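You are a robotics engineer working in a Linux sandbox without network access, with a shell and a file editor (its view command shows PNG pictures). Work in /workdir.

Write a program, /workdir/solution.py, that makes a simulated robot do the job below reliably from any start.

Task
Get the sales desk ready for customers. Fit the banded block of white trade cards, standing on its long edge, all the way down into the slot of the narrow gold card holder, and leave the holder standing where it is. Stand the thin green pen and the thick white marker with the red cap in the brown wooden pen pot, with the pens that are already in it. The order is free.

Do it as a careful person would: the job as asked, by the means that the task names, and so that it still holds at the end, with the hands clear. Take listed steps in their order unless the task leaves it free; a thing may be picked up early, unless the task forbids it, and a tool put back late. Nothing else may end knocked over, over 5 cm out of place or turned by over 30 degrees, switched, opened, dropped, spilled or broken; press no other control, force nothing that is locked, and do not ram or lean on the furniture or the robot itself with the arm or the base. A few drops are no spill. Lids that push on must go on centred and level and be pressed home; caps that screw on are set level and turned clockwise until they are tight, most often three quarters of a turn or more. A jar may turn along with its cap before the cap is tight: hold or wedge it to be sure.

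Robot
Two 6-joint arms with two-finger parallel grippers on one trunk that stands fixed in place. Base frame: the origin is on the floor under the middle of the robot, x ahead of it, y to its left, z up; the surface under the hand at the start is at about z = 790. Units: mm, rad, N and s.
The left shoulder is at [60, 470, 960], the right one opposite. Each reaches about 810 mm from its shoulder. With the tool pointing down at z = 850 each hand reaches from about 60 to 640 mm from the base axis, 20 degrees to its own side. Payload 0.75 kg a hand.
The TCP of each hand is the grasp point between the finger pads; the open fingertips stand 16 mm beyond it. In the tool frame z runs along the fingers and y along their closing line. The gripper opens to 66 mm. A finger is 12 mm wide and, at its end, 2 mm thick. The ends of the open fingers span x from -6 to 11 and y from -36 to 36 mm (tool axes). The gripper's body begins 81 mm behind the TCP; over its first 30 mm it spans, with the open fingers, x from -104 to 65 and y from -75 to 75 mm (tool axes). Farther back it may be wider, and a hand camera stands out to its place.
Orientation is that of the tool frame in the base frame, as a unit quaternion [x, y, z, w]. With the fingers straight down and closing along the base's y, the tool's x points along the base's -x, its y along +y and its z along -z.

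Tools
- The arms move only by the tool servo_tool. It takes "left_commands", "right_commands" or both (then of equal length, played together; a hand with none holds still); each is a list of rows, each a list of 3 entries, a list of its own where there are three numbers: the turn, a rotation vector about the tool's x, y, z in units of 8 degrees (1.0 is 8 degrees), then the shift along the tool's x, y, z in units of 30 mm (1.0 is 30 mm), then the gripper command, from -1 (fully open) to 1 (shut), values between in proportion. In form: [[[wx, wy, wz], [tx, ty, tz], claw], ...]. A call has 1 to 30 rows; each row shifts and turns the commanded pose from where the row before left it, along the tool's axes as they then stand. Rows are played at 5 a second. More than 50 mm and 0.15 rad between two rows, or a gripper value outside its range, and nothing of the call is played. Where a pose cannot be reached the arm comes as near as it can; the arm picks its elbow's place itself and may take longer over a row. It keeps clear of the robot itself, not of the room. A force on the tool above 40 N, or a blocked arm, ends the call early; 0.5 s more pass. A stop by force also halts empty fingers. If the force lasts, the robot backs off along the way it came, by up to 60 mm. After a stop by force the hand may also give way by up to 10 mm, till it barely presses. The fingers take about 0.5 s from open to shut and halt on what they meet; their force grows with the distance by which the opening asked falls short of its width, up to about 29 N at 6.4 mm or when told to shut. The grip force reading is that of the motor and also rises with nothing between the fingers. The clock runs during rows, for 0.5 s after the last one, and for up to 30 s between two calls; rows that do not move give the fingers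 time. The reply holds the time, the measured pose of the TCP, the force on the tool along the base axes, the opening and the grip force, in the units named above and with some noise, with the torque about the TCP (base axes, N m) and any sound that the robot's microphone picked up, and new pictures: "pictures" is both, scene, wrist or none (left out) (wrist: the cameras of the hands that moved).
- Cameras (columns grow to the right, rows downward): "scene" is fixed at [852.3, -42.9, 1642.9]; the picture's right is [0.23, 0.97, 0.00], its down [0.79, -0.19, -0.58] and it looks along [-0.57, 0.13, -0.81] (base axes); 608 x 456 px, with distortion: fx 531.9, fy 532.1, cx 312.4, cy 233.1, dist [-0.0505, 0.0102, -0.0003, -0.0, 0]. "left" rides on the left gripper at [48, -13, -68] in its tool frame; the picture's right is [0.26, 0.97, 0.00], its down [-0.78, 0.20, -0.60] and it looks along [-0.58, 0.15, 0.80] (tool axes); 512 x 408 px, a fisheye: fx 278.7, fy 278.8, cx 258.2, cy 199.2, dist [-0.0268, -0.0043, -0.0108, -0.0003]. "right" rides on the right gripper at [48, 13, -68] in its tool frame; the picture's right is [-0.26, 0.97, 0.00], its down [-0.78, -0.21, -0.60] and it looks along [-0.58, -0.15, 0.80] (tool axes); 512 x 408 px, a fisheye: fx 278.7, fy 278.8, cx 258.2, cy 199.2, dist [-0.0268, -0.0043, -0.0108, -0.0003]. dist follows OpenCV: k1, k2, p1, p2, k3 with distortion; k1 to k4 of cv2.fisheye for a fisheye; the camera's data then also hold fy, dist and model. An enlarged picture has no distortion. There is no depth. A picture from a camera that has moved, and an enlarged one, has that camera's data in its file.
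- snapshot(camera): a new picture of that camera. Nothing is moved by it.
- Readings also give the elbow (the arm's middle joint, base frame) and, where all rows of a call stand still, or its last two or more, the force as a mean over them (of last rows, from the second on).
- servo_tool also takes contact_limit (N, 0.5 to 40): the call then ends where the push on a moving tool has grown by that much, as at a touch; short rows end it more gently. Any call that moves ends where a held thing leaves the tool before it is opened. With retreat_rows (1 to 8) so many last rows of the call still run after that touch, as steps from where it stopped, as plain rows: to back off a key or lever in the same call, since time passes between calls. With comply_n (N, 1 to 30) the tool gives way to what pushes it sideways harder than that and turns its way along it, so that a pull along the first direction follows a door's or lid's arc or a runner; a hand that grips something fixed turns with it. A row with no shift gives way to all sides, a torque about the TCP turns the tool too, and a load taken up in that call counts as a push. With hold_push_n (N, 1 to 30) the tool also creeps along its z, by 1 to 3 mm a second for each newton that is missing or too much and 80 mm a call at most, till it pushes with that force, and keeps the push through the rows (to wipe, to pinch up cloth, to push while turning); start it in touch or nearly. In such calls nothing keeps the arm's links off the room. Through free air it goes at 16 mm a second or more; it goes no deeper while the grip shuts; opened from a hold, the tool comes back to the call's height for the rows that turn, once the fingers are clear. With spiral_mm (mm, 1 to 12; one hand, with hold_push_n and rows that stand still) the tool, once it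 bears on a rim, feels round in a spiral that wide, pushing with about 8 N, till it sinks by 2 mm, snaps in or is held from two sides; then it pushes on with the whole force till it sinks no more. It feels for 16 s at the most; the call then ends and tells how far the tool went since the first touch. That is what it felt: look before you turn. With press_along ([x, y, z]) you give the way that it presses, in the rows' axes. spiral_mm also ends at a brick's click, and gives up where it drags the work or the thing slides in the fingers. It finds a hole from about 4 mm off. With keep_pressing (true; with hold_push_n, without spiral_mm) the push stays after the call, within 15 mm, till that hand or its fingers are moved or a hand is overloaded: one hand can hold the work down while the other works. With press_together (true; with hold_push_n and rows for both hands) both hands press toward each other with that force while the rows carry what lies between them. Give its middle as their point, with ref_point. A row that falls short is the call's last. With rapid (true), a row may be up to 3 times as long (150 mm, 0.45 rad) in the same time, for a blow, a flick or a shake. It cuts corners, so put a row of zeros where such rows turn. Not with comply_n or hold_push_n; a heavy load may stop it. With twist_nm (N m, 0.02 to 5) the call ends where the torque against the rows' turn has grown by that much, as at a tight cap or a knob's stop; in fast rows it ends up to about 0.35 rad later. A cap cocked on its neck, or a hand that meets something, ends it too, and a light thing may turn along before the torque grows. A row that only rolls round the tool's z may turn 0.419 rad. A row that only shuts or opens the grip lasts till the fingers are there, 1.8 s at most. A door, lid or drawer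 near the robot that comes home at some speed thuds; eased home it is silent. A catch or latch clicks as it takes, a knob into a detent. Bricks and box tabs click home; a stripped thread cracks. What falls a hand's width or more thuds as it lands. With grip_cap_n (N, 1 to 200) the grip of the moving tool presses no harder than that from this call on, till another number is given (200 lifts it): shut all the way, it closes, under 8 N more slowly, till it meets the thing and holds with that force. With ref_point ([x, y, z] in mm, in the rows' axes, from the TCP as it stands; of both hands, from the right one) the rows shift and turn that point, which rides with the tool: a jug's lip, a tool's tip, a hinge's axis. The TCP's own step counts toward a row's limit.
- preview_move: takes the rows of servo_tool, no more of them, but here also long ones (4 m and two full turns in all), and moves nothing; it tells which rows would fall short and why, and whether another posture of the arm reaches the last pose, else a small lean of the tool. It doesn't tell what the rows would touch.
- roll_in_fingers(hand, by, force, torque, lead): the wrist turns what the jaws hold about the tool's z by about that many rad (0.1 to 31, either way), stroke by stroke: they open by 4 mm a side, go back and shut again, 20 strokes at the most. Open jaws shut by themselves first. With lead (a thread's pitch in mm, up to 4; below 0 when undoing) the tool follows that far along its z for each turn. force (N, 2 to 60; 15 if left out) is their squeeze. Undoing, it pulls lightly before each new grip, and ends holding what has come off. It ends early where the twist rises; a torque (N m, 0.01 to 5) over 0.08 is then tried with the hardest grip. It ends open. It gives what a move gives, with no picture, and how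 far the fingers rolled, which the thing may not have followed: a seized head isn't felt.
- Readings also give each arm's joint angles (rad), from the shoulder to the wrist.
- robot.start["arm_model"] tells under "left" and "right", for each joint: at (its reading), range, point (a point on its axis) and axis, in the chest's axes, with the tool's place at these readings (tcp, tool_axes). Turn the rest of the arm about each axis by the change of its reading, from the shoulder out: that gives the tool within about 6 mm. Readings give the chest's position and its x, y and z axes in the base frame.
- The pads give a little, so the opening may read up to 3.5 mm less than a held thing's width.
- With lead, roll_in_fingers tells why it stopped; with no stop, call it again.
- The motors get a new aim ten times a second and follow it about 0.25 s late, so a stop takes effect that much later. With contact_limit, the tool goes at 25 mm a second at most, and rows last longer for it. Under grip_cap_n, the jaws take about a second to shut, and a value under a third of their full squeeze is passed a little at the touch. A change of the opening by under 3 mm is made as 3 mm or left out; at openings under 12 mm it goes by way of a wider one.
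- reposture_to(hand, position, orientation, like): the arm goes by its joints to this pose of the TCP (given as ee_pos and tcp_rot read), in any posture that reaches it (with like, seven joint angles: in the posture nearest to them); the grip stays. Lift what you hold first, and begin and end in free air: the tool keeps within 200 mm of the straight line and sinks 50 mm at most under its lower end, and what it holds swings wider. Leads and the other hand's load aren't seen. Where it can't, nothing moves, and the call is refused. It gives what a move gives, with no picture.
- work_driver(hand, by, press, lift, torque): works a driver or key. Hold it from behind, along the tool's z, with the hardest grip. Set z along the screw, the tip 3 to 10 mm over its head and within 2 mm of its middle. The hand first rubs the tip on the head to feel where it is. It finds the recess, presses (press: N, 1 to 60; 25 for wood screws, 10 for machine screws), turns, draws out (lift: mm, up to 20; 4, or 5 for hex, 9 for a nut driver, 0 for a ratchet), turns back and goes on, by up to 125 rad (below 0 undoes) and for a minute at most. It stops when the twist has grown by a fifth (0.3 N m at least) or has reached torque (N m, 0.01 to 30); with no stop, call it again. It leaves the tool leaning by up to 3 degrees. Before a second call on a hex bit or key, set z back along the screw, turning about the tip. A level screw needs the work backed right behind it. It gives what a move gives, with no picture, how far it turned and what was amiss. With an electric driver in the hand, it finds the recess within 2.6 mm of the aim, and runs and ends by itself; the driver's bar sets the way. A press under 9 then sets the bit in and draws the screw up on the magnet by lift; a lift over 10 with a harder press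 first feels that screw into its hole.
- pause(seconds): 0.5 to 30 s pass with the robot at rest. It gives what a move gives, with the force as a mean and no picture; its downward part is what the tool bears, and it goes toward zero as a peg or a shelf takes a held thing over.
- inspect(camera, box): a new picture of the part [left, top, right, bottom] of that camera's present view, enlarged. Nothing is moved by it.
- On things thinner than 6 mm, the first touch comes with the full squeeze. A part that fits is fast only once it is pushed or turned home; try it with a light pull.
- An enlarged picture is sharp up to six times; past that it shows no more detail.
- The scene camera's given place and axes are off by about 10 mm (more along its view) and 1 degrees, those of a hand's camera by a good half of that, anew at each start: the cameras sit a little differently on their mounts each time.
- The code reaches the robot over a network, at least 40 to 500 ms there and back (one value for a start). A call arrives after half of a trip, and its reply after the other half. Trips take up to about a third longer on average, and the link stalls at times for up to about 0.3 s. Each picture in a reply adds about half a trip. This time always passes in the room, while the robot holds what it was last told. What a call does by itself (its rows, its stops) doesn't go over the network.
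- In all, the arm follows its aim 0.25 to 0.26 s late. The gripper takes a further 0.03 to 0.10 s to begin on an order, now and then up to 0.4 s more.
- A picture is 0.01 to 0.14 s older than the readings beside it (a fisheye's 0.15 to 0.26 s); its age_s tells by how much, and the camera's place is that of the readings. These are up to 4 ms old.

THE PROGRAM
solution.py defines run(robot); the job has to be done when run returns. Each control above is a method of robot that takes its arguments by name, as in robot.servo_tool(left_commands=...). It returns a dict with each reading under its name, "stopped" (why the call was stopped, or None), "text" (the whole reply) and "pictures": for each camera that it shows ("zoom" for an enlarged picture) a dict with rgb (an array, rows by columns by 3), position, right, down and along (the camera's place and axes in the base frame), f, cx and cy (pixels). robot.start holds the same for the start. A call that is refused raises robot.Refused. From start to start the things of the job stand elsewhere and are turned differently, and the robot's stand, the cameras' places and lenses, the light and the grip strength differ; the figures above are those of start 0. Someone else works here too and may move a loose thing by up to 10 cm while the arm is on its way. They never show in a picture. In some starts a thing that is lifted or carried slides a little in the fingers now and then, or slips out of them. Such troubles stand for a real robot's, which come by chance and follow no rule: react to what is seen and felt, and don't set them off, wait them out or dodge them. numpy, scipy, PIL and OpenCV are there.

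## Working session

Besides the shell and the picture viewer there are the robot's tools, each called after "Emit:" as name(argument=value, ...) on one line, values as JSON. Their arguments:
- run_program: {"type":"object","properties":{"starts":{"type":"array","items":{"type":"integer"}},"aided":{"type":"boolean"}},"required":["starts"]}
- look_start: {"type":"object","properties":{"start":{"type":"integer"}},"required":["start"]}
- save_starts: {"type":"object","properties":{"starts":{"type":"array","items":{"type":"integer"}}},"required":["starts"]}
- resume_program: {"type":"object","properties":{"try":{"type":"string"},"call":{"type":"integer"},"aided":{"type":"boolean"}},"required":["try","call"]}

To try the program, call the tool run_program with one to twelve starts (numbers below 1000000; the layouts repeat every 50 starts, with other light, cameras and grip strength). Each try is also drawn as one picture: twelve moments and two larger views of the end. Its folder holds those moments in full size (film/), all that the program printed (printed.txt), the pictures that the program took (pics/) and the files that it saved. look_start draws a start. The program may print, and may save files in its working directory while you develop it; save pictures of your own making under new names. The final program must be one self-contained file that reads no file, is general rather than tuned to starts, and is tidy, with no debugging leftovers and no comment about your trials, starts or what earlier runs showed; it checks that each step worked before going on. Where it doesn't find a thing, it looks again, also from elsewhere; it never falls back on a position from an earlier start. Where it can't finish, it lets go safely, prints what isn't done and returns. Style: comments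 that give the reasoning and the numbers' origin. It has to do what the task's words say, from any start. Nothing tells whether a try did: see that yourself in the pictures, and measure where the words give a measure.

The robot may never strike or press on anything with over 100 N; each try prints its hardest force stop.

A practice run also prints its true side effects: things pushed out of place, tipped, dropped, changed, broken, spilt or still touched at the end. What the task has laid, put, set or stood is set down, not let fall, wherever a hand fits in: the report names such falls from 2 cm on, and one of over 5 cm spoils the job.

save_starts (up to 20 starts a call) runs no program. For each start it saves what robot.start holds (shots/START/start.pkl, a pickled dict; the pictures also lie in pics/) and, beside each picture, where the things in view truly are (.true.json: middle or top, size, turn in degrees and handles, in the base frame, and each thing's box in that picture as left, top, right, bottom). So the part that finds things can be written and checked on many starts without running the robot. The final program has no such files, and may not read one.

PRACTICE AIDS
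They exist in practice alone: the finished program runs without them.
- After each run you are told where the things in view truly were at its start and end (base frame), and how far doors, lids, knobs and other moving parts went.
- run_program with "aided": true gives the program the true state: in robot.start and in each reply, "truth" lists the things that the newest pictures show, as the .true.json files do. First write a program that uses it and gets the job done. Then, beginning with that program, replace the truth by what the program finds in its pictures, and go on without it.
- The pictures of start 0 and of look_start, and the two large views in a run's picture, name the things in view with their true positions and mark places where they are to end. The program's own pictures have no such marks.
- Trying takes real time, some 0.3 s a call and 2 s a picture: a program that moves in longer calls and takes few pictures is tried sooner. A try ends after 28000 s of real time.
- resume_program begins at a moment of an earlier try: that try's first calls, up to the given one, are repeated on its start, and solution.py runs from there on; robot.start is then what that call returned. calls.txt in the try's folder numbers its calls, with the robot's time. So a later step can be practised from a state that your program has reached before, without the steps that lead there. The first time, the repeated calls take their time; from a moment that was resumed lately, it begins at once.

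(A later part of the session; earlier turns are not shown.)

```bash
cd /workdir; cat src/40_survey.py src/50_rig.py
```

```text
# ---------------------------------------------------------------------------------------------------
# The survey: one least-squares estimate of all that the readings and the camera data get wrong
# ---------------------------------------------------------------------------------------------------

# A pose known up to a small twist (its block of unknowns), in the room or riding on the hand of `side`.
Frame = namedtuple("Frame", "guess block side")
# An arm's joint readings, and the block of unknowns for the play that its joints have in this posture.
Stance = namedtuple("Stance", "joints play")
Sighting = namedtuple("Sighting", "camera thing stances fit weight")


def spread(degrees, millimetres):
    """Six sigmas, for the turns about and the shifts along a frame's axes."""
    return np.r_[np.broadcast_to(degrees, 3) * DEG, np.broadcast_to(millimetres, 3)]


class Survey:
    def __init__(self, chains):
        self.chains, self.sightings = chains, []
        self.values, self.sigmas, self.covariance = np.zeros(0), np.zeros(0), np.zeros((0, 0))
        # Six joints that each err by 1.5 degrees give the 2 to 6 degrees that the hand is said to be off.
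        self.offsets = {side: self.block(np.full(6, 1.5 * DEG)) for side in SIDES}
        # The links also bend under their weight; the light wrist bends more per N m than the shoulder.
        self.sags = {side: self.block(np.array([0.01, 0.05, 0.05, 0.3, 0.3, 0.3]) * DEG) for side in SIDES}

    def block(self, sigmas):
        start = len(self.values)
        self.values, self.sigmas = np.r_[self.values, np.zeros(len(sigmas))], np.r_[self.sigmas, sigmas]
        self.covariance = block_diag(self.covariance, np.diag(np.square(sigmas)))
        return slice(start, len(self.values))

    def frame(self, guess, sigmas, side=None):
        return Frame(guess, self.block(sigmas), side)

    def play(self):
        return self.block(np.array([0.08, 0.08, 0.08, 0.25, 0.2, 0.5]) * DEG)

    def error(self, side, joints, play=None):
        """What has to be added to the joint readings to get the true angles."""
        error = self.values[self.offsets[side]] + self.values[self.sags[side]] * self.chains[side].loads(joints)
        return error if play is None else error + self.values[play]

    def local(self, frame):
        return frame.guess @ twist(self.values[frame.block])

    def locate(self, frame, stances):
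        """A frame's pose, and the twist by which each unknown moves it."""
        pose, slopes = self.local(frame), np.zeros((6, len(self.values)))
        if frame.side:
            chain, (joints, play) = self.chains[frame.side], stances[frame.side]
            frames = chain.frames(joints + self.error(frame.side, joints, play))
            slopes[:, self.offsets[frame.side]] = slopes[:, play] = chain.screws(frames)
            slopes[:, self.sags[frame.side]] = slopes[:, play] * chain.loads(joints)
            pose = frames[-1] @ pose
        slopes[:, frame.block] = adjoint(pose)
        return pose, slopes

    def relate(self, camera, thing, stances):
        """A thing's pose in a camera, and the twist, in the thing's axes, by which each unknown changes it."""
        (eye, eye_slopes), (pose, slopes) = self.locate(camera, stances), self.locate(thing, stances)
        return inverse(eye) @ pose, adjoint(inverse(pose)) @ (slopes - eye_slopes)

    def expect(self, camera, thing, stances):
        """A thing's pose in a camera, with its six sigmas."""
        pose, slopes = self.relate(camera, thing, stances)
        return pose, np.sqrt(np.diag(slopes @ self.covariance @ slopes.T))

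    def residual(self, sighting):
        pose, slopes = self.relate(sighting.camera, sighting.thing, sighting.stances)
        return untwist(inverse(sighting.fit.pose) @ pose) + sighting.fit.bias, slopes

    def sighting(self, camera, thing, stances, fit):
        # The shapes are good to about 0.3 mm and 0.3 degrees, and their size (hence the range) to 0.6 %.
        eye = inverse(fit.pose)[:3, 3]
        noise = np.diag(spread(0.3, 0.3) ** 2)
        noise[3:, 3:] += np.outer(eye, eye) * 0.006 ** 2
        weight = np.linalg.solve(np.eye(6) + fit.information @ noise, fit.information)
        return Sighting(camera, thing, stances, fit, weight)

    def surprise(self, sighting):
        """The squared distance, in sigmas, of a sighting from what the survey expects."""
        miss, slopes = self.residual(sighting)
        doubt = np.eye(6) + sighting.weight @ slopes @ self.covariance @ slopes.T
        return miss @ np.linalg.solve(doubt, sighting.weight @ miss)

    def add(self, sighting):
        """Take a sighting in by Gauss-Newton steps. Those that disagree with the rest then count less."""
        self.sightings.append(sighting)
        for step in range(3):
            rows, weighted, misses = [], [], []
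            for each in self.sightings:
                miss, slopes = self.residual(each)
                trust = 1 if step == 0 and each is sighting else 1 / (1 + (miss @ each.weight @ miss / 25) ** 2)
                rows.append(slopes * self.sigmas)
                weighted.append(trust * each.weight @ rows[-1])
                misses.append(miss)
            weighted = np.vstack(weighted)
            scaled = np.linalg.inv(np.vstack(rows).T @ weighted + np.eye(len(self.values)))
            self.values -= self.sigmas * (scaled @ (weighted.T @ np.concatenate(misses) + self.values / self.sigmas))
        self.covariance = scaled * np.outer(self.sigmas, self.sigmas)


# ---------------------------------------------------------------------------------------------------
# Arms and cameras
# ---------------------------------------------------------------------------------------------------

OPEN = 66.0
# Friction holds a joint until its command leads it by this much, and by 0.08 degrees more for each N m
# that it bears: half the width of the loops that the joints' readings show in slow moves to and fro.
DEAD_BAND = np.array([0.14, 0.53, 0.17, 0.2, 0.24, 0.16]) * DEG


def hand_solid(gap):
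    """What a hand hides from a camera: the fingers, made a little stouter, and the body."""
    fingers = [(finger(side, max(gap - 2, 0), 62) * [1.1, 1.03, 1] + [0, 0, 1], "dark") for side in (-1, 1)]
    return Solid(fingers + [(box((-104, 40), (-30, 30), (-200, -81)), "dark"),
                            (box((-25, 25), (-75, 75), (-125, -81)), "dark")])


def hand_balls(gap):
    """Balls (x, y, z, radius) that cover a hand. Those of the body stand 5 mm or more outside it."""
    balls = []
    for depth, side in itertools.product((1, 4, 8, 13, 20, 28, 38, 50, 65), (-1, 1)):
        inner, outer = 0.3 + 0.076 * depth, 1.7 + 0.4 * depth
        radius = (outer - inner) / 2
        balls += [(x, side * (gap / 2 + inner + radius), 16 - depth, radius)
                  for x in np.linspace(-2 - 0.32 * depth + radius, 8 + 0.21 * depth - radius, 3)]
    balls += [(x, y, -98, 22) for x, y in grid(np.linspace(-87, 48, 5), np.linspace(-58, 58, 5))]
    return np.array(balls + [(50, 0, -82, 30), (-20, 0, -150, 70), (0, 0, -205, 55)])


def resample(chain, postures):
    """Postures along a path through `postures`, one for each row, which slow down toward every corner."""
    path = []
    for a, b in zip(postures, postures[1:]):
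        shares = np.linspace(0, 1, 61)
        tools = chain.tool(a + shares[:, None] * (b - a))
        turns = np.linalg.norm(np.diff(tools[:, :3, :3], axis=0), axis=(1, 2)) / np.sqrt(2)
        lengths = np.maximum(np.linalg.norm(np.diff(tools[:, :3, 3], axis=0), axis=1), 270 * turns)
        lengths = np.r_[0, np.cumsum(np.maximum(lengths, 2.5 * abs(b - a).max()) + 1e-6)]
        # Steps grow from 8 to 30 mm (or 0.11 rad), well inside what a row may do.
        rate = 1 / np.minimum(30, 8 + 0.5 * np.minimum(lengths, lengths[-1] - lengths))
        rows = np.r_[0, np.cumsum(np.diff(lengths) * (rate[1:] + rate[:-1]) / 2)]
        count = int(rows[-1]) + 1
        path += [a + share * (b - a) for share in np.interp(np.arange(1, count + 1) * rows[-1] / count, rows, shares)]


class Arm:
    """Moves one hand by its true pose, as the survey knows it."""

    def __init__(self, rig, side):
        self.rig, self.side, self.chain = rig, side, rig.survey.chains[side]
        self.play = rig.survey.play()
        self.aim = self.reading()  # the commanded pose, which the rows move on from
        self.lead = np.zeros(6)  # by how much each joint's command is ahead of it
        self.claw = -1.0

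    def reading(self):
        return from_quaternion(self.rig.reply[f"{self.side}_tcp_rot"], self.rig.reply[f"{self.side}_ee_pos"])

    def joints(self):
        return np.array(self.rig.reply[f"{self.side}_joint angles"])[Chain.REAL]

    def gap(self):
        return self.rig.reply[f"{self.side}_finger_gap"]

    def error(self):
        return self.rig.survey.error(self.side, self.joints(), self.play)

    def posture(self):
        return self.joints() + self.error()

    def pose(self):
        return self.chain.tool(self.posture())

    def command(self, poses):
        """Lead the commanded pose through `poses`, in rows within the limits of 50 mm and 0.15 rad."""
        poses = [pose for a, b in zip([self.aim, *poses], poses) for pose in line(a, b, 36)]
        for first in range(0, len(poses), 30):
            rows = []
            for pose in poses[first:first + 30]:
                step = (untwist(inverse(self.aim) @ pose) / np.repeat([8 * DEG, 30], 3)).round(6).tolist()
                rows.append([step[:3], step[3:], self.claw])
                self.aim = pose
            stopped = self.rig.call("servo_tool", **{f"{self.side}_commands": rows})["stopped"]
            if stopped:
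                self.aim, self.lead = self.reading(), np.zeros(6)
                raise Setback(f"the {self.side} arm was stopped: {stopped}")

    def grip(self, gap):
        self.claw = float(np.clip(1 - 2 * gap / OPEN, -1, 1))
        self.command([self.aim] * 2)

    def relax(self):
        """Take the lead off the joints. Under it they would creep on by a millimetre a second."""
        if self.lead.any():
            joints, self.lead = self.chain.nearest(self.aim, self.joints()) - self.lead, np.zeros(6)
            self.command([self.chain.tool(joints)])

    def follow(self, postures, learning, limit):
        """Play true postures, one a row, with each joint's command a dead band ahead of it.

        Of what each joint misses in the end, up to `limit`, the share `learning` is put down to the
        commanded pose not being where it was thought to be.
        """
        goals, leads = [self.joints()], []
        held, way, error = self.joints(), np.zeros(6), self.error()
        for posture in postures:
            goal = posture - self.rig.survey.error(self.side, posture - error, self.play)
            moving = abs(goal - held) > 0.06 * DEG  # one step of the readings
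            way, held = np.where(moving, np.sign(goal - held), way), np.where(moving, goal, held)
            goals.append(goal)
            leads.append(way * (DEAD_BAND + 0.08 * DEG * abs(self.chain.loads(goal))))
        commands = np.array(goals) + [leads[0], *leads]  # the first row only takes up the slack
        self.command(self.chain.tool(commands))
        miss, self.lead = self.joints() - goals[-1], leads[-1]
        if abs(miss).max() < 0.5:
            self.aim = self.chain.tool(commands[-1] + learning * np.clip(miss, -limit, limit))
        else:
            # Passing a straight wrist, the arm has chosen the flipped posture.
            self.rig.call("reposture_to", hand=self.side, position=self.aim[:3, 3].tolist(),
                          orientation=to_quaternion(self.aim), like=np.insert(goals[-1], 2, 0).tolist())

    def travel(self, postures):
        """Go through free air along true postures."""
        self.play = self.rig.survey.play()
        self.follow(resample(self.chain, [self.posture(), *postures]), 0.8, np.inf)

    def slide(self, target, step=6.0):
        """Move straight to a true pose. A hand that is held up must not learn to push much harder."""
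        postures = [self.posture()]
        for pose in line(self.pose(), target, step):
            postures.append(self.chain.nearest(pose, postures[-1]))
        self.follow(postures[1:], 0.5, 0.6 * DEG)

    def miss(self, target):
        """How far the hand is from a pose. An angle counts by what it does 110 mm away, at a pen's foot."""
        distance, angle = apart(self.pose(), target)
        return max(distance, 110 * angle)

    def settle(self, target, tolerance, tries=3):
        for _ in range(tries):
            if self.miss(target) > tolerance:
                self.slide(target)

    def lower(self, target):
        """Go down in short stages, so that a hand that meets something can't press hard or stray far.

        The commands scatter by 0.4 mm and the dead bands are known to 0.1 degrees, so a free hand ends
        within 2 or 3 mm of its aim.
        """
        for stage in line(self.pose(), target, 20):
            self.slide(stage)
            if self.miss(stage) < 7:
                self.settle(stage, 2.2, 2)
            if self.miss(stage) > 5:
                raise Setback(f"the {self.side} hand is held up on its way down")


class Rig:
    """The two arms, the three cameras and the survey that ties them together."""

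    def __init__(self, robot):
        self.robot, self.reply = robot, robot.start
        self.survey = Survey({side: Chain(side, robot.start) for side in SIDES})
        self.arms = {side: Arm(self, side) for side in SIDES}
        self.cameras, self.desk_colours, self.first_views = {}, {}, {}
        for source in ("scene", *SIDES):
            picture = robot.start["pictures"][source]
            pose = shift(*picture["position"])
            left, _, right = np.linalg.svd(np.transpose([picture[axis] for axis in ("right", "down", "along")]))
            pose[:3, :3] = left @ right
            if source == "scene":
                self.cameras[source] = self.survey.frame(pose, spread(1.6, (12, 12, 20)))
            else:
                mount = inverse(self.arms[source].reading()) @ pose
                self.cameras[source] = self.survey.frame(mount, spread(0.7, 6), source)
            self.first_views[source] = self.develop(source, picture)

    def call(self, name, **arguments):
        try:
            reply = getattr(self.robot, name)(**arguments)
        except self.robot.Refused as refusal:
            raise Setback(f"{name} was refused: {refusal}") from refusal
        if "left_ee_pos" in reply:
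            self.reply = reply
        return reply

    def rest(self):
        """Bring both arms to a standstill. That also outlasts the age of a picture, up to 0.26 s."""
        for arm in self.arms.values():
            arm.relax()

    def stances(self):
        return {side: Stance(arm.joints(), arm.play) for side, arm in self.arms.items()}

    def pose(self, frame, stances=None):
        return self.survey.locate(frame, stances or self.stances())[0]

    def develop(self, source, picture):
        view = View(source, picture, self.stances())
        colour = view.desk_colour(self.pose(self.cameras[source]), self.desk_colours.get(source))
        self.desk_colours.setdefault(source, colour)
        view.classify(colour)
        return view

    def snapshot(self, source):
        self.rest()
        return self.develop(source, self.call("snapshot", camera=source)["pictures"][source])

    def zoom(self, source, points):
        """An enlarged picture of the part of a camera's view that holds `points` (in the camera's frame)."""
        self.rest()
        whole = self.first_views[source]
        pixels = whole.pixels(points)
        low, high = np.maximum(pixels.min(0), 0), np.minimum(pixels.max(0), whole.size - 1)
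        if (high - low).max() > 260:
            return self.snapshot(source)
        half = max((high - low).max() / 2, 40)  # six times is as far as enlarging helps
        middle = np.clip((low + high) / 2, half, whole.size - 1 - half)
        corners = [int(value) for value in (*(middle - half), *(middle + half))]
        return self.develop(source, self.call("inspect", camera=source, box=corners)["pictures"]["zoom"])
```

```bash
cd /workdir; cat src/60_planner.py
```

```text
# ---------------------------------------------------------------------------------------------------
# Clearances, routes, grasps and places
# ---------------------------------------------------------------------------------------------------

DESK_MIDDLE = np.array([480.0, 0.0, DESK])  # of the part that both hands reach
FAR = 40.0  # clearances aren't worked out beyond this

# A box with rounded edges. With `ring`, its x is the distance from a circle of that radius: a tube.
Obstacle = namedtuple("Obstacle", "pose half rounding ring")
# Poses to choose from, each with a cost. Grasps are poses of the tool in the thing's frame.
Options = namedtuple("Options", "poses costs")
# The tool's pose at the touch, the height from which it comes down, and the posture up there.
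Move = namedtuple("Move", "cost side tool height posture")
Plan = namedtuple("Plan", "cost pick grasp width put last")


def block_obstacle(pose, corners):
    low, high = corners.min(0), corners.max(0)
    return Obstacle(pose @ shift(*(low + high) / 2), (high - low) / 2, 0, 0)


def rod_obstacle(a, b, radius):
    return Obstacle(along((a + b) / 2, b - a), np.array([np.linalg.norm(b - a) / 2, 0, 0]), radius, 0)


def along(point, direction):
    """The pose at a point whose x axis has that direction."""
    x, y, z = direction
    return planar(*point[:2], np.arctan2(y, x)) @ shift(z=point[2]) @ turn("y", -np.arctan2(z, np.hypot(x, y)))


def clearance(poses, balls, obstacles, floor=DESK):
    """For each pose, the least distance of the balls that it carries from the obstacles and the floor."""
    result = np.empty(len(poses))
    for first in range(0, len(poses), 2000):
        points = apply(poses[first:first + 2000].astype(np.float32), balls[:, :3].astype(np.float32))
        gaps = np.minimum(points[..., 2] - balls[:, 3] - floor, FAR)
        x, y, z = np.moveaxis(points, -1, 0).copy()
        for pose, half, rounding, ring in obstacles:
            size = abs(pose[:3, :3]) @ (half + [ring, ring, 0]) + rounding + FAR + balls[:, 3:]
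            near = (abs(x - pose[0, 3]) < size[:, 0]) & (abs(y - pose[1, 3]) < size[:, 1])
            near = np.nonzero(near & (z < pose[2, 3] + size[:, 2]))
            local = apply(inverse(pose), points[near])
            if ring:
                local[:, 0], local[:, 1] = np.hypot(local[:, 0], local[:, 1]) - ring, 0
            outside = abs(local) - half
            distance = np.linalg.norm(np.maximum(outside, 0), axis=1) + np.minimum(outside.max(1), 0)
            gaps[near] = np.minimum(gaps[near], distance - rounding - balls[near[1], 3])
        result[first:first + 2000] = gaps.min(1)
    return result


def tightness(gaps):
    """The cost of a clearance. Things are placed to about 2 mm, so 9 mm are plenty and 1 mm is the least."""
    return np.where(gaps > 1, 16 * ramp(gaps, 9, 0) ** 2, np.inf)


def carried(pose, balls):
    return np.c_[apply(pose, balls[:, :3]), balls[:, 3]]


def find_route(arm, goal, balls, obstacles):
    """The shortest of some joint paths to a posture that is clear: straight, or raised and drawn in."""
    start, chain = arm.posture(), arm.chain
    # Leaning the shoulder back lifts the hand; bending the elbow with it draws the hand in.
    lifts = [np.array([0, -back, bend * back, 0, 0, 0])
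             for back, bend in itertools.product((0.1, 0.2, 0.35, 0.55, 0.8), (0, 0.5, 1))]
    routes = [[start, goal]] + [[start, (start + goal) / 2 + lift, goal] for lift in lifts]
    routes += [[start, start + a, goal + b, goal] for a, b in itertools.product([np.zeros(6), *lifts], repeat=2)]
    weights = np.array([1, 1, 0.7, 0.3, 0.3, 0.2])
    best, best_excess = None, -np.inf
    for route in sorted(routes, key=lambda r: np.linalg.norm(np.diff(r, axis=0) * weights, axis=1).sum()):
        if (np.array(route[1:]) < chain.low + 0.02).any() or (np.array(route[1:]) > chain.high - 0.02).any():
            continue
        tools = chain.tool(np.vstack([np.linspace(a, b, 4 + int(abs(b - a).max() / 0.03))
                                      for a, b in zip(route, route[1:])]))
        gaps = clearance(tools, balls, obstacles)
        gone = np.r_[0, np.cumsum(np.linalg.norm(np.diff(tools[:, :3, 3], axis=0), axis=1))]
        # At speed the hand is up to 20 mm off its path. Near its ends the path is as tight as they are.
        needed = np.minimum(25, np.minimum(gaps[0] + 0.15 * gone, gaps[-1] + 0.15 * (gone[-1] - gone)) - 2)
        excess = (gaps - needed).min()
        if excess > best_excess:
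            best, best_excess = route, excess
        if excess >= 0:
            break
    if best_excess < -10:
        raise Setback(f"no clear way for the {arm.side} arm")
    return best[1:]


def rate(chain, tools, height, balls, obstacles, backing=False):
    """Cost of coming straight down by `height` to each tool pose, and the posture at the top."""
    (_, low), (postures, high) = chain.solve(tools), chain.solve(shift(z=height) @ tools)
    both = np.maximum(low, high)
    costs, postures = both.min(1), postures[np.arange(len(tools)), both.argmin(1)]
    checks = [(shift(z=z), np.eye(4)) for z in np.linspace(0, height, 2 + int(height / 40))]
    checks += [(np.eye(4), shift(z=-z)) for z in (20, 45) if backing]
    worst = np.zeros(len(tools))
    for before, after in checks:
        open_ = np.isfinite(costs + worst)
        # The fingertips are meant to reach the desk, so for this purpose it lies 9 mm lower.
        gaps = clearance(before @ tools[open_] @ after, balls, obstacles, DESK - 9)
        worst[open_] = np.maximum(worst[open_], tightness(gaps))
    return costs + worst, postures


def pinch(point, tilt, flip, depth):
    """The tool pose, closing along y, whose fingertips reach `depth` past a point; tilt 0 is from above.

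    The middle of the fingertips lies 3 mm along the tool's x.
    """
    return shift(*point) @ turn("y", tilt) @ turn("z", flip) @ turn("x", np.pi) @ shift(-3, 0, depth - 16)


class Kind:
    """How one sort of thing lies, is gripped and is put in its place."""

    name = home = None
    rests = ()  # its poses on a level surface, those that are closest to its goal first
    height = entry = None  # from how high it is lowered into its place, and where it is about to enter
    balls = None

    def grasps(self, rest):
        """Options for a thing that lies in `rest`, and the width that they grip."""
        raise NotImplementedError

    def places(self):
        """Options for its pose in the frame of the thing that it goes into."""
        raise NotImplementedError

    def is_seated(self, pose):
        """Is this pose, in the frame of the thing that it goes into, all the way in?"""
        raise NotImplementedError

    def nearest_rest(self, pose):
        return max(self.rests, key=lambda rest: rest[2, :3] @ pose[2, :3])


class Cards(Kind):
    name, home = "cards", "holder"
    # On a long edge, on an end and on a face; either way up.
    rests = [shift(z=height) @ turn(axis, angle * DEG) for height, axis, angle in (
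        (27, "x", 0), (27, "x", 180), (45, "y", 90), (45, "y", -90), (10, "x", 90), (10, "x", -90))]
    height, entry = HOLDER_TOP + 12, HOLDER_TOP + 4
    balls = np.c_[np.vstack([grid((-45, 45), (-10, 10), np.linspace(-27, 27, 10)),
                             grid(np.linspace(-30, 30, 5), (-10, 10), (-27, 0, 27))]), np.zeros(70)]

    def grasps(self, rest):
        """A toppled block is stood on an end and then on its edge, each time by a hand tilted half way."""
        up, level = rest[2, :3].round(), inverse(rest) @ shift(*rest[:3, 3])
        halfway = np.array([35, 45, 55]) * DEG
        tilts = around(50, 10) * DEG if up[2] else up[0] * halfway if up[0] else np.r_[halfway, -halfway]
        poses, costs = [], []
        for tilt, flip in itertools.product(tilts, (0, np.pi)):
            if up[1]:
                poses.append(level @ pinch((24 * np.sign(tilt), 0, 0), tilt, flip, 3))
            else:
                # The fingers reach 15 mm down the faces, which keeps them 12 mm above the holder's low walls.
                # A tilted hand grips toward the end on its own side, so that its body clears the block.
                poses.append((level if up[2] else np.eye(4)) @ pinch((20 * np.sin(tilt), 0, 17), tilt, flip, 5))
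            costs.append(2 * (tilt / (45 * DEG)) ** 2 if up[2] else 0)
        return Options(np.array(poses), np.array(costs)), 54.0 if up[1] else 20.0

    def places(self):
        # Out at the end of an arm's reach, the block has to go in leaning; let go, it rights itself.
        lean, side, drop, over, flip = grid(around(20, 4) * DEG, around(10, 1), (0, 7, 14), (0, np.pi), (0, np.pi)).T
        lowest = 27 * np.cos(lean) + 10 * abs(np.sin(lean))
        poses = shift(0, side, HOLDER_FLOOR + lowest + drop) @ turn("x", lean + over) @ turn("z", flip)
        return Options(poses, abs(lean) / (3 * DEG) + 1.0 * drop)

    def is_seated(self, pose):
        # Caught on the rim, it would stand 27 mm higher at one end or at both.
        ends = apply(pose, [[-45, 0, 0], [45, 0, 0]])
        return (abs(ends - [0, 0, HOLDER_FLOOR + 27]) < [62, 15, 9]).all() and abs(pose[2, 2]) > 0.9


class Pen(Kind):
    """A round thing with its length along x. `ends` are (x, cost) of the grips that let it hang down."""

    home = "pot"
    height, entry = 162.0, POT_RIM + 5  # the former lifts the foot 15 mm over the tops of the pens in the pot

    def __init__(self, name, radius, ends):
        self.name, self.radius, self.ends, self.rests = name, radius, ends, [shift(z=radius)]
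        self.length = 2 * SHAPES[name].high[0]
        spots = np.linspace(-1, 1, 17) * (self.length / 2 - radius)
        self.balls = np.c_[spots, np.zeros((17, 2)), np.full(17, radius)]

    def grasps(self, rest):
        poses, costs = [], []
        for (x, cost), tilt, flip in itertools.product([*self.ends, (0, 0)], around(45, 15) * DEG, (0, np.pi)):
            # The lower corner of the 10 mm wide fingertips stops half a millimetre over the desk.
            depth = (self.radius - 0.5 - 5 * abs(np.sin(tilt))) / np.cos(tilt)
            poses.append(pinch((x, 0, 0), tilt, flip, depth))
            costs.append(cost + 1.5 * (tilt / (45 * DEG)) ** 2 + 3 * ramp(depth, 4, 1))
        return Options(np.array(poses), np.array(costs)), 2 * self.radius

    def places(self):
        # Upright or leaning a little outward, as it will stand once it is let go.
        poses, costs = [], []
        for azimuth, out, lean, drop, end in itertools.product(
                circle(10), POT_INSIDE - self.radius - np.array([4.5, 7, 10, 15]), (0, 2 * DEG), (3, 10), (-1, 1)):
            poses.append(turn("z", azimuth) @ shift(out, 0, POT_FLOOR + drop) @ turn("y", lean)
                         @ shift(z=self.length / 2) @ turn("y", end * np.pi / 2))
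            costs.append(0.2 * drop - lean / (3 * DEG))
        return Options(np.array(poses), np.array(costs))

    def is_seated(self, pose):
        return np.hypot(*pose[:2, 3]) < POT_OUTSIDE and pose[2, 3] < POT_FLOOR + self.length / 2 + 20


KINDS = (Cards(), Pen("marker", 8.7, ((-57, 0), (55, 0.5))), Pen("pen", 5.0, ((-51, 0), (47, 3))))
PICK_HEIGHT = 45.0
PICK_ROOM, RELEASE_ROOM = 24.0, 7.0  # by how much the fingers open wider than the thing
RELAY_COST = 7.0  # a stop on the desk counts as much as passing something at 3 mm
DEAD_END_COST = 30.0  # for a stop from which one more move doesn't get the thing home


class Planner:
    """Finds the cheapest way to bring one thing home, with stops on the desk to change the grasp."""

    def __init__(self, kind, chains, obstacles, home, free_spots):
        self.kind, self.chains, self.obstacles, self.free_spots = kind, chains, obstacles, free_spots
        self.known_stations = {}
        poses, costs = kind.places()
        poses = home @ poses
        for z in np.linspace(0, kind.height, 7):
            costs = costs + tightness(clearance(shift(z=z) @ poses, kind.balls, obstacles, 0)) * (1 if z == 0 else 0.05)
        if isinstance(kind, Pen):
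            # Keep the best two places in each sector of the pot; at each the hand may face any way.
            azimuths = np.arctan2(*(poses[:, :2, 3] - home[:2, 3]).T)
            sectors = np.round(azimuths / (20 * DEG)) + 100 * (poses[:, 2, 0] > 0)
            order = np.argsort(costs)
            keep = np.concatenate([order[sectors[order] == sector][:2] for sector in np.unique(sectors)])
            poses = (poses[keep][:, None] @ turn("x", circle(10))).reshape(-1, 4, 4)
            costs = np.repeat(costs[keep], len(circle(10)))
        self.places = Options(poses[np.isfinite(costs)], costs[np.isfinite(costs)])

    def best(self, side, options, grasp, height, gap, backing=False):
        """The best move of a hand with this grasp to one of the thing's poses in `options`."""
        tools = options.poses @ grasp
        usable = tools[:, 2, 2] < -0.3  # the fingers point downward
        if not usable.any():
            return Move(np.inf, side, None, height, None)
        costs, postures = rate(self.chains[side], tools[usable], height, hand_balls(min(gap, OPEN)), self.obstacles,
                               backing)
        costs = costs + options.costs[usable]
        return Move(costs.min(), side, tools[usable][costs.argmin()], height, postures[costs.argmin()])

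    def homing(self, side, grasp, width):
        return self.best(side, self.places, grasp, self.kind.height, width + RELEASE_ROOM / 2, True)

    def stations(self, rest):
        """Poses on the bare desk, each with the cost of bringing the thing home from there."""
        spots, costs = self.free_spots
        yaws = circle(15)
        poses = (shift(*spots.T, DESK)[:, None] @ turn("z", yaws) @ rest).reshape(-1, 4, 4)
        room = clearance(poses, self.kind.balls, self.obstacles, 0)
        costs = np.repeat(costs, len(yaws)) + 3 * ramp(room, FAR, 20) + RELAY_COST
        poses, costs = poses[room > 20], costs[room > 20]
        grasps, width = self.kind.grasps(rest)
        onward = DEAD_END_COST + 0.03 * np.linalg.norm(poses[:, :3, 3] - DESK_MIDDLE, axis=1)
        for side in SIDES:
            homing = grasps.costs + [self.homing(side, grasp, width).cost for grasp in grasps.poses]
            for g in np.argsort(homing)[:min(8, np.isfinite(homing).sum())]:
                picking, _ = rate(self.chains[side], poses @ grasps.poses[g], PICK_HEIGHT,
                                  hand_balls(min(width + PICK_ROOM, OPEN)), self.obstacles)
                onward = np.minimum(onward, picking + homing[g])
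        # The best ones may all be out of the first hand's reach, so a sample of the others stays too.
        order = np.argsort(costs + onward)
        keep = np.r_[order[:400], order[400::5]]
        return Options(poses[keep], (costs + onward)[keep])

    def stop(self, side, grasp, width):
        """The best move to a station, in the first way of resting that this grasp allows."""
        index = int(np.argmax([(rest @ grasp)[2, 2] < -0.5 for rest in self.kind.rests]))
        if index not in self.known_stations:
            self.known_stations[index] = self.stations(self.kind.rests[index])
        return self.best(side, self.known_stations[index], grasp, PICK_HEIGHT, width + PICK_ROOM)

    def onward(self, side, grasp, width, relay=True):
        """The best move of a hand that holds the thing so, and whether that brings it home."""
        homing = self.homing(side, grasp, width)
        stop = self.stop(side, grasp, width) if relay and homing.cost > RELAY_COST else homing
        return (stop, False) if stop.cost < homing.cost else (homing, True)

    def pick(self, pose):
        """The best pick of the thing at `pose`, with the move that is to follow."""
        if not len(self.places.costs):
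            raise Setback(f"there is no room in the {self.kind.home}")
        rest = self.kind.nearest_rest(pose)
        grasps, width = self.kind.grasps(rest)
        # A hand that leans sideways reaches farther. The thing turns to match the fingers as they shut.
        leans = around(20, 5) * DEG
        picks = []
        for side, (grasp, cost) in itertools.product(SIDES, zip(*grasps)):
            axis = np.cross(grasp[:3, 1], rest[2, :3])
            poses = np.array([pose @ twist([*axis * lean, 0, 0, 0]) for lean in leans])
            move = self.best(side, Options(poses, cost + abs(leans) / (2.5 * DEG)), grasp, PICK_HEIGHT,
                             width + PICK_ROOM)
            if np.isfinite(move.cost):
                picks.append((move, grasp))
        best = Plan(np.inf, None, None, None, None, None)
        for relay in (False, True):
            for move, grasp in sorted(picks, key=lambda each: each[0].cost):
                # A way with a stop has two more moves, which seldom cost less than 9 with the last one.
                if move.cost + relay * (RELAY_COST + 9) < best.cost:
                    put, last = self.onward(move.side, grasp, width, relay)
                    if move.cost + put.cost < best.cost:
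                        best = Plan(move.cost + put.cost, move, grasp, width, put, last)
        if not np.isfinite(best.cost):
            raise Setback(f"no hand can bring the {self.kind.name} to the {self.kind.home}")
        return best
```

```bash
cd /workdir; cat src/70_scout.py src/dev_tail.py; cat dev/build.sh
```

```text
# ---------------------------------------------------------------------------------------------------
# Finding and measuring the things
# ---------------------------------------------------------------------------------------------------

# The part of the desk that the hands can work on, in steps that are half as wide as the thinnest thing.
SEARCH_AREA = grid(np.arange(250, 720, 5), np.arange(-520, 420, 5))
# Directions round the pot, and points on a pen that leans on the rim there: it stands 12 mm from the
# middle, leans out by 11 degrees and ends 35 mm over the rim.
POT_RAYS = turn("z", circle(3))
POT_PEN_HEIGHTS = np.array([11, 124, 131, 138, 145, 150])
POT_PEN = np.c_[12 + 0.194 * (POT_PEN_HEIGHTS - POT_FLOOR), np.zeros(6), POT_PEN_HEIGHTS]

# The best match of a thing's template near its expected place: the move (x, y, yaw) that leads there,
# the share of the thing that the camera can see, and how well that share matches (1 = perfectly).
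Glimpse = namedtuple("Glimpse", "view move exposed quality")


class Thing:
    """Its frame is None while it is lost. `rest` is its pose on the plane in which it is free to move."""

    def __init__(self, name, rests=(np.eye(4),)):
        self.name, self.shape, self.rests = name, SHAPES[name], rests
        self.frame, self.rest = None, rests[0]

    def hand(self):
        return self.frame and self.frame.side


class Scout:
    def __init__(self, rig):
        self.rig, self.survey = rig, rig.survey
        self.things = {name: Thing(name) for name in ("holder", "pot")}
        self.things.update({kind.name: Thing(kind.name, kind.rests) for kind in KINDS})
        self.wide_views = list(rig.first_views.values())
        self.pot_gaps = np.zeros(len(POT_RAYS), bool)  # where no pen leans, as far as has been seen
        self.monitor = None

    def pose(self, name):
        return self.rig.pose(self.things[name].frame)

    def desk_in(self, view):
        return inverse(self.rig.pose(self.rig.cameras[view.source], view.stances)) @ shift(z=DESK)

    def expect(self, thing, pose, rest, degrees, millimetres, side=None, loose=1):
        """Start afresh from a guess that is this good within the plane of `rest`, and tight across it."""
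        axes = abs(rest[:3, :3].T)
        sigmas = spread(axes @ [0.3 * loose, 0.3 * loose, degrees], axes @ [millimetres, millimetres, 0.4 * loose])
        thing.frame, thing.rest = self.survey.frame(pose, sigmas, side), rest
        if thing.name == "pot":
            self.pot_gaps[:] = False

    def moved(self, thing, move):
        return self.survey.local(thing.frame) @ inverse(thing.rest) @ planar(*move) @ thing.rest

    def cover(self, source, thing, stances=None):
        """A test for points in a camera's frame: does a hand or another thing hide them?"""
        stances = stances or self.rig.stances()
        camera = self.rig.pose(self.rig.cameras[source], stances)
        solids = [(other.shape, self.rig.pose(other.frame, stances))
                  for other in self.things.values() if other.frame and other is not thing]
        for side, arm in self.rig.arms.items():
            joints, play = stances[side]
            solids.append((hand_solid(arm.gap()), arm.chain.tool(joints + self.survey.error(side, joints, play))))
        if self.monitor is not None:
            solids.append((MONITOR, self.monitor))
        solids = [(solid, inverse(pose) @ camera) for solid, pose in solids]
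        return lambda points: np.any([solid.cast(pose[:3, 3], apply(pose, points))[0] < 0.997
                                      for solid, pose in solids], axis=0)

    def exposed(self, source, thing, stances=None):
        """The share of a thing's template that a camera can see."""
        pose, _ = self.survey.relate(self.rig.cameras[source], thing.frame, stances or self.rig.stances())
        points, layers, weights = thing.shape.template(inverse(pose)[:3, 3])
        seen, whole = apply(pose, points), self.rig.first_views[source]
        shown = whole.shows(whole.pixels(seen)) & (seen[:, 2] > 20) & ~self.cover(source, thing, stances)(seen)
        return weights[(layers < len(PAINTS)) & shown].sum()

    def glimpse(self, thing, source, reach=None, least=0.2):
        """Search a close-up for a thing, around where it is expected. None if too little of it would show."""
        self.rig.rest()
        shape, exposed = thing.shape, self.exposed(source, thing)
        if exposed < least:
            return None
        pose, sigmas = self.survey.expect(self.rig.cameras[source], thing.frame, self.rig.stances())
        swing = 10 * DEG if reach else min(3 * abs(thing.rest[2, :3]) @ sigmas[:3] + 4 * DEG, 35 * DEG)
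        reach = reach or min(3 * sigmas[3:].max() + 7, 70)
        margin = 0.7 * reach + (45 if thing.name == "pot" else 5)  # the pens in the pot are wanted too
        view = self.rig.zoom(source, apply(pose, grid(*zip(shape.low - margin, shape.high + margin))))
        yaws = [0.0] if thing.name == "pot" else around(swing, 4 * DEG)
        spots = grid(around(reach, 3), around(reach, 3))
        score, *move = view.search(shape, pose @ inverse(thing.rest), thing.rest, spots, yaws, 3, 2)[0]
        return Glimpse(view, move, exposed, (score + 0.15 * (1 - exposed)) / exposed)

    def measure(self, thing, source, reach=None, strict=False):
        """Look at a thing where it is expected. True: measured. False: it isn't there. None: can't tell."""
        glimpse = self.glimpse(thing, source, reach)
        if glimpse is None:
            return None
        view, camera = glimpse.view, self.rig.cameras[source]
        pose, sigmas = self.survey.expect(camera, thing.frame, view.stances)
        fit = self.outline(thing, glimpse, pose, sigmas) if glimpse.quality > (0.5 if strict else 0.4) else None
        if fit is None or fit.share < (0.55 if strict else 0.45) or fit.count < 25:
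            return False if glimpse.exposed > 0.5 and glimpse.quality < 0.35 else None
        sighting = self.survey.sighting(camera, thing.frame, view.stances, fit)
        x, y, yaw = glimpse.move
        far = np.hypot(x, y) > 3 * sigmas[3:].max() + 3 or abs(yaw) > 3 * abs(thing.rest[2, :3]) @ sigmas[:3] + 4 * DEG
        if far and self.survey.surprise(sighting) > 40:
            self.expect(thing, self.moved(thing, glimpse.move), thing.rest, 6, 15, thing.hand())
            sighting = sighting._replace(thing=thing.frame)
        self.survey.add(sighting)
        if thing.name == "pot":
            self.note_gaps(view, fit.pose)
        return True

    def outline(self, thing, glimpse, expected, sigmas):
        """The best of several edge fits, from where the template matched and from where it was expected."""
        found = expected @ inverse(thing.rest) @ planar(*glimpse.move) @ thing.rest
        doubt = np.minimum(1.5 * sigmas, spread(3, 15)) + spread(0.4, 1.5)
        hidden = self.cover(glimpse.view.source, thing)
        fits = [glimpse.view.fit(thing.shape, start, doubt, hidden, window)
                for start, window in ((found, 5), (found, 2.5), (found, 1.2), (expected, 2.5))]
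        return max((fit for fit in fits if fit), key=lambda fit: fit.share * fit.count ** 0.3, default=None)

    def hunt(self, thing, view, rests=None):
        """Search a whole picture for a thing on the desk, and take a closer look at the best candidates."""
        plane = self.desk_in(view)
        yaws = [0.0] if thing.name == "pot" else circle(10)
        candidates = []
        for rest in rests or thing.rests:
            spots = view.likely(thing.shape, plane, rest, SEARCH_AREA)
            if len(spots):
                candidates += [(*found, rest) for found in view.search(thing.shape, plane, rest, spots, yaws, 5, 6)]
        for score, x, y, yaw, rest in sorted(candidates, key=lambda each: -each[0])[:4]:
            if score > 0.2:
                self.expect(thing, shift(z=DESK) @ planar(x, y, yaw) @ rest, rest, 10, 60)
                if self.measure(thing, view.source, reach=12, strict=True):
                    return True
        thing.frame = None
        return False

    def measure_fingers(self, side):
        """The open fingers in the first picture tell where on the hand its camera sits."""
        view, camera = self.rig.first_views[side], self.rig.cameras[side]
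        frame = self.survey.frame(np.eye(4), spread(0.01, 0.01), side)
        pose, sigmas = self.survey.expect(camera, frame, view.stances)

        def beyond_tips(points):
            return apply(inverse(pose), points)[:, 2] < -12

        starts = [pose @ shift(x, y) for x, y in grid((-7, 0, 7), (-7, 0, 7))]
        fits = [view.fit(FINGERS, start, sigmas, beyond_tips, 7) for start in starts]
        fit = max((fit for fit in fits if fit), key=lambda fit: fit.count, default=None)
        if fit and fit.share > 0.4:
            self.survey.add(self.survey.sighting(camera, frame, view.stances, fit))

    def find_monitor(self):
        """The monitor is where all wide pictures together show the most of a dark panel on a foot."""
        spots = grid(np.arange(500, 950, 10), np.arange(-550, 200, 15))
        tiles, scores = np.floor(spots / [60, 150]), np.zeros(len(spots))
        for view, tile in itertools.product(self.wide_views, np.unique(tiles, axis=0)):
            group = (tiles == tile).all(1)
            scores[group] += view.match(MONITOR, self.desk_in(view), np.eye(4), spots[group], 0)
        self.monitor = shift(*spots[scores.argmax()], DESK)

    def note_gaps(self, view, pot):
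        """No pen leans where the desk shows through. A shiny clip is pale too, but not 6 mm wide."""
        seen = apply(pot @ POT_RAYS, POT_PEN[1:5])
        pixels = view.pixels(seen)
        room = cv2.distanceTransform((view.colours[PAINT["desk"]] > 0.4).astype(np.uint8), cv2.DIST_L2, 5)
        free = sample(room, pixels) * np.linalg.norm(seen, axis=2) / view.lens["f"] > 3
        self.pot_gaps |= (free & view.shows(pixels)).sum(1) >= 2

    def pot_pens(self):
        """Rods, in the pot's frame, wherever a pen may lean. Its middle is 6 degrees or more from a gap."""
        near_gap = np.any([np.roll(self.pot_gaps, k) for k in (-2, -1, 0, 1, 2)], axis=0)
        narrow = ~self.pot_gaps & np.all([np.roll(near_gap, k) for k in (-2, -1, 0, 1, 2)], axis=0)
        narrow &= ~np.roll(self.pot_gaps, 1) & ~np.roll(self.pot_gaps, -1)
        return apply(POT_RAYS[~near_gap | narrow], POT_PEN[[0, -1]])

    def free_spots(self):
        """Places with bare desk all round them, each with a cost that keeps away from the desk's edges."""
        xs, ys = np.arange(200, 760, 10), np.arange(-500, 400, 10)
        spots = grid(xs, ys)
        bare = np.zeros(len(spots), bool)
        for view in self.wide_views:
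            pixels = view.pixels(apply(self.desk_in(view), np.c_[spots, np.zeros(len(spots))]))
            bare |= (sample(view.colours[PAINT["desk"]], pixels[None])[0] > 0.5) & view.shows(pixels)
        # Specks of desk colour elsewhere go; holes (things, glints) are filled.
        bare = cv2.morphologyEx(bare.reshape(len(xs), -1).astype(np.uint8), cv2.MORPH_OPEN, np.ones((3, 3), np.uint8))
        bare = np.pad(binary_fill_holes(bare), 1).astype(np.uint8)
        inland = 10 * cv2.distanceTransform(bare, cv2.DIST_L2, 5)[1:-1, 1:-1].ravel()
        keep = (inland >= 85) & (spots[:, 0] % 30 == 0) & (spots[:, 1] % 30 == 0) & (abs(spots[:, 1]) < 220)
        return spots[keep], 3 * ramp(inland[keep], 130, 85)

    def obstacles(self, without=None):
        """The robot's stand, the monitor and the things on the desk. The goods behind the pot are fenced off."""
        obstacles = [block_obstacle(np.eye(4), box((-300, 190), (-700, 700), (0, 900)))]
        if self.monitor is not None:
            obstacles += [block_obstacle(self.monitor, corners) for corners, _ in MONITOR.parts]
        for name, thing in self.things.items():
            if not thing.frame or thing.hand() or name == without:
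                continue
            pose = self.pose(name)
            if name == "holder":
                obstacles += [block_obstacle(pose, corners) for corners in HOLDER_PARTS[:5]]
            elif name == "pot":
                half = np.array([POT_OUTSIDE - POT_INSIDE, 0, POT_RIM]) / 2
                obstacles.append(Obstacle(pose @ shift(z=half[2]), half, 0, POT_INSIDE + half[0]))
                obstacles += [rod_obstacle(*apply(pose, ends), 5.5) for ends in self.pot_pens()]
                obstacles.append(block_obstacle(shift(*pose[:3, 3]), box((50, 400), (70, 600), (0, 400))))
            elif name == "cards":
                obstacles.append(block_obstacle(pose, thing.shape.corners))
            else:
                radius = thing.shape.high[1]
                obstacles.append(Obstacle(pose, np.array([thing.shape.high[0] - radius, 0, 0]), radius, 0))
        return obstacles




# ======================= practice only =======================
import os, pickle, signal, sys, time, traceback
np.set_printoptions(precision=1, suppress=True, linewidth=200)
_NAMES = {'holder': 'card holder', 'pot': 'pen pot', 'cards': 'banded trade cards', 'pen': 'pen', 'marker': 'marker pen'}
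_LOG, _T0, _TXT = [], time.time(), open('dev.txt', 'w')
_STATE = {'n': 0, 'ov': 0, 'truth': None, 't': 0}
def _say(*a):
    print(f"[{_STATE['n']} {_STATE['t']:.0f}s]", *a, file=_TXT, flush=True)
class _Stop(BaseException):
    pass
class _Spy:
    def __init__(s, robot):
        s._r, s.start, s.Refused = robot, robot.start, robot.Refused
        _LOG.append(('start', {}, s._pack(robot.start)))
    def _pack(s, r):
        r = dict(r)
        r['pictures'] = {k: {**p, 'rgb': cv2.imencode('.png', p['rgb'])[1]} for k, p in (r.get('pictures') or {}).items()}
        return r
    def __getattr__(s, name):
        def f(**k):
            _STATE['n'] += 1
            if _STATE['n'] > 1500 or time.time() - _T0 > 3000: raise _Stop()
            try: r = getattr(s._r, name)(**k)
            except s.Refused as e:
                _LOG.append((name, k, str(e))); _say('REFUSED', name, e); raise
            _LOG.append((name, k, s._pack(r)))
            _STATE['t'] = r.get('t', _STATE['t'])
            if r.get('truth') and r.get('pictures'): _STATE['truth'] = r['truth']
            if r.get('stopped'): _say('STOPPED', name, r['stopped'])
            return r
        return f
def _true(name):
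    for t in _STATE['truth'] or []:
        if t['name'] == _NAMES[name] and 'centre' in t and not (name == 'pen' and t['size'][2] > 145 and t['size'][1] < 11.5): return t
def _wrapm(cls, name, after):
    old = getattr(cls, name)
    def new(self, *a, **k):
        r = old(self, *a, **k); after(self, r, *a, **k); return r
    setattr(cls, name, new)
_LAST = {}
def _glimpse(self, g, thing, source, reach=None, least=0.2):
    _LAST.clear(); _LAST['g'] = g
    if g and least < 0.2: _measure(self, 'glimpse', thing, source)
_wrapm(Scout, 'glimpse', _glimpse)
_wrapm(Scout, 'outline', lambda s, r, t, g, e, sg: _LAST.update(fit=r, sg=sg[3:].max()))
def _measure(self, r, thing, source, **k):
    g, fit, txt = _LAST.get('g'), _LAST.get('fit'), ''
    if g is None: return _say(f'{thing.name}/{source} hidden')
    view = g.view
    _STATE['ov'] += 1
    im = view.rgb.astype(np.uint8).copy()
    P = fit.pose if fit else self.survey.relate(self.rig.cameras[source], thing.frame, view.stances)[0] @ inverse(thing.rest) @ planar(*g.move) @ thing.rest
    for x, y in view.pixels(apply(P, thing.shape.edges(inverse(P)[:3, 3])[0])):
        if abs(x) < 2000 and abs(y) < 2000: cv2.circle(im, (int(x * 16), int(y * 16)), 10, (0, 255, 255) if fit else (255, 0, 255), -1, cv2.LINE_AA, 4)
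    if fit: txt = f"sg {_LAST['sg']:.1f} sh {fit.share:.2f} n {fit.count}"
    if r is True:
        s = self.survey.sightings[-1]; m = self.survey.residual(s)[0]; P = self.pose(thing.name); c = apply(P, thing.shape.middle)
        txt += f' res {m @ s.weight @ m:.0f} f{thing.frame.block.start} at {c.round()} yaw {np.degrees(np.arctan2(P[1, 0], P[0, 0])):.0f}'
        t = _true(thing.name)
        if t: txt += f" err {c - t['centre']}"
        if thing.name == 'pot':
            for p in view.pixels(apply(fit.pose @ POT_RAYS[self.pot_gaps], POT_PEN[3])): cv2.circle(im, (int(p[0]), int(p[1])), 1, (0, 255, 0), -1)
    os.makedirs('ov', exist_ok=True); cv2.imwrite(f"ov/{_STATE['ov']:03d}.jpg", im[..., ::-1])
    _say(f"#{_STATE['ov']} {thing.name}/{source}", r, f'q {g.quality:.2f}/{g.exposed:.2f} mv {np.hypot(*g.move[:2]):.0f},{g.move[2] / DEG:.0f}', txt)
_wrapm(Scout, 'measure', lambda s, r, t, src, **k: _measure(s, r, t, src))
def _runs(s):
    a = np.round(np.degrees(np.arctan2(*s.pot_pens()[:, 1, 1::-1].T))).astype(int) % 360
    return ' '.join(f'{g[0]}-{g[-1]}' for g in np.split(a, np.flatnonzero(np.diff(a) > 3) + 1) if len(g))
_wrapm(Job, 'planner', lambda s, r, k: k.home == 'pot' and _say('POTPENS', _runs(s.scout), f'best place {r.places.costs.min(initial=99):.1f}'))
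_wrapm(Job, 'let_go', lambda s, r, k, h: _say('LET GO', k.name, h and untwist(s.seats[k.name])[3:]))
_wrapm(Job, 'is_home', lambda s, r, k: s.things[k.name].frame and _say('IS_HOME', k.name, r, (inverse(s.scout.pose(k.home)) @ s.scout.pose(k.name))[:3, 3]))
_wrapm(Scout, 'find_monitor', lambda s, r: _say('MONITOR', s.monitor[:2, 3], s.things['pot'].frame and (s.monitor - s.pose('pot'))[:2, 3] - [117, -450]))
_wrapm(Arm, 'slide', lambda s, r, t, *a: _STATE.setdefault('miss', []).append(round(s.miss(t), 1)))
_wrapm(Planner, 'onward', lambda s, r, *a: len(a) == 3 and r[0].tool is not None and _say('ONWARD', r[1], _desc(r[0])))
def _desc(m):
    R = m.tool[:3, :3]
    return f"{m.side[0]} {m.cost:.1f} p{m.tool[:3, 3].round()} tilt{np.degrees(np.arccos(-R[2, 2])):.0f} hd{np.degrees(np.arctan2(R[1, 2], R[0, 2])):.0f} q{np.degrees(m.posture[3:]).round()}"
_wrapm(Planner, 'pick', lambda s, r, *a, **k: _say('PLAN', s.kind.name, f'{r.cost:.1f}', _desc(r.pick), '| HOME' if r.last else '| relay', _desc(r.put)))
_wrapm(Arm, 'lower', lambda s, r, t: _say('lowered', s.side, (s.pose() - t)[:3, 3], f'{apart(s.pose(), t)[1] / DEG:.1f}deg F', s.rig.reply[s.side + '_ft_force'], 'misses', *_STATE.pop('miss', [])))
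_wrapm(Arm, 'grip', lambda s, r, g: g < 60 and _say('grip', s.side, f'{g:.0f} ->', s.gap()))
_wrapm(Scout, 'hunt', lambda s, r, t, v, *a: r or _say('hunt failed', t.name, v.source))
_wrapm(Job, 'prepare', lambda s, r: _say('PREPARED', _runs(s.scout), 'spots', len(s.scout.free_spots()[0]),
       *[f'\n   {a} off {s.survey.values[s.survey.offsets[a]] / DEG} mount {s.mount(a)[:3, 3]}' for a in SIDES]))
_print = print
def print(*a, **k):
    _print(*a, **k)
    if 'file' not in k: _print(f"[{_STATE['n']}] PRINT", *a, file=_TXT, flush=True)
_run = run
def run(robot):
    def alarm(*a): raise _Stop()
    try: signal.signal(signal.SIGALRM, alarm); signal.alarm(3300)
    except Exception as e: _say('no alarm', e)
    try: _run(_Spy(robot))
    except BaseException:
        _say(traceback.format_exc()); _print('EXCEPTION', traceback.format_exc()[-400:])
    finally:
        _say('END real', round(time.time() - _T0), 'cpu', round(time.process_time()))
        pickle.dump(_LOG, open('log.pkl', 'wb'))
#!/bin/bash
cd /workdir
cat src/[0-9]*.py > dev/sol.py
if [ "$1" = dev ]; then cat dev/sol.py src/dev_tail.py ${2:+src/$2} > solution.py; elif [ "$1" = final ]; then cp dev/sol.py solution.py; fi
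python3 -m py_compile dev/sol.py
```

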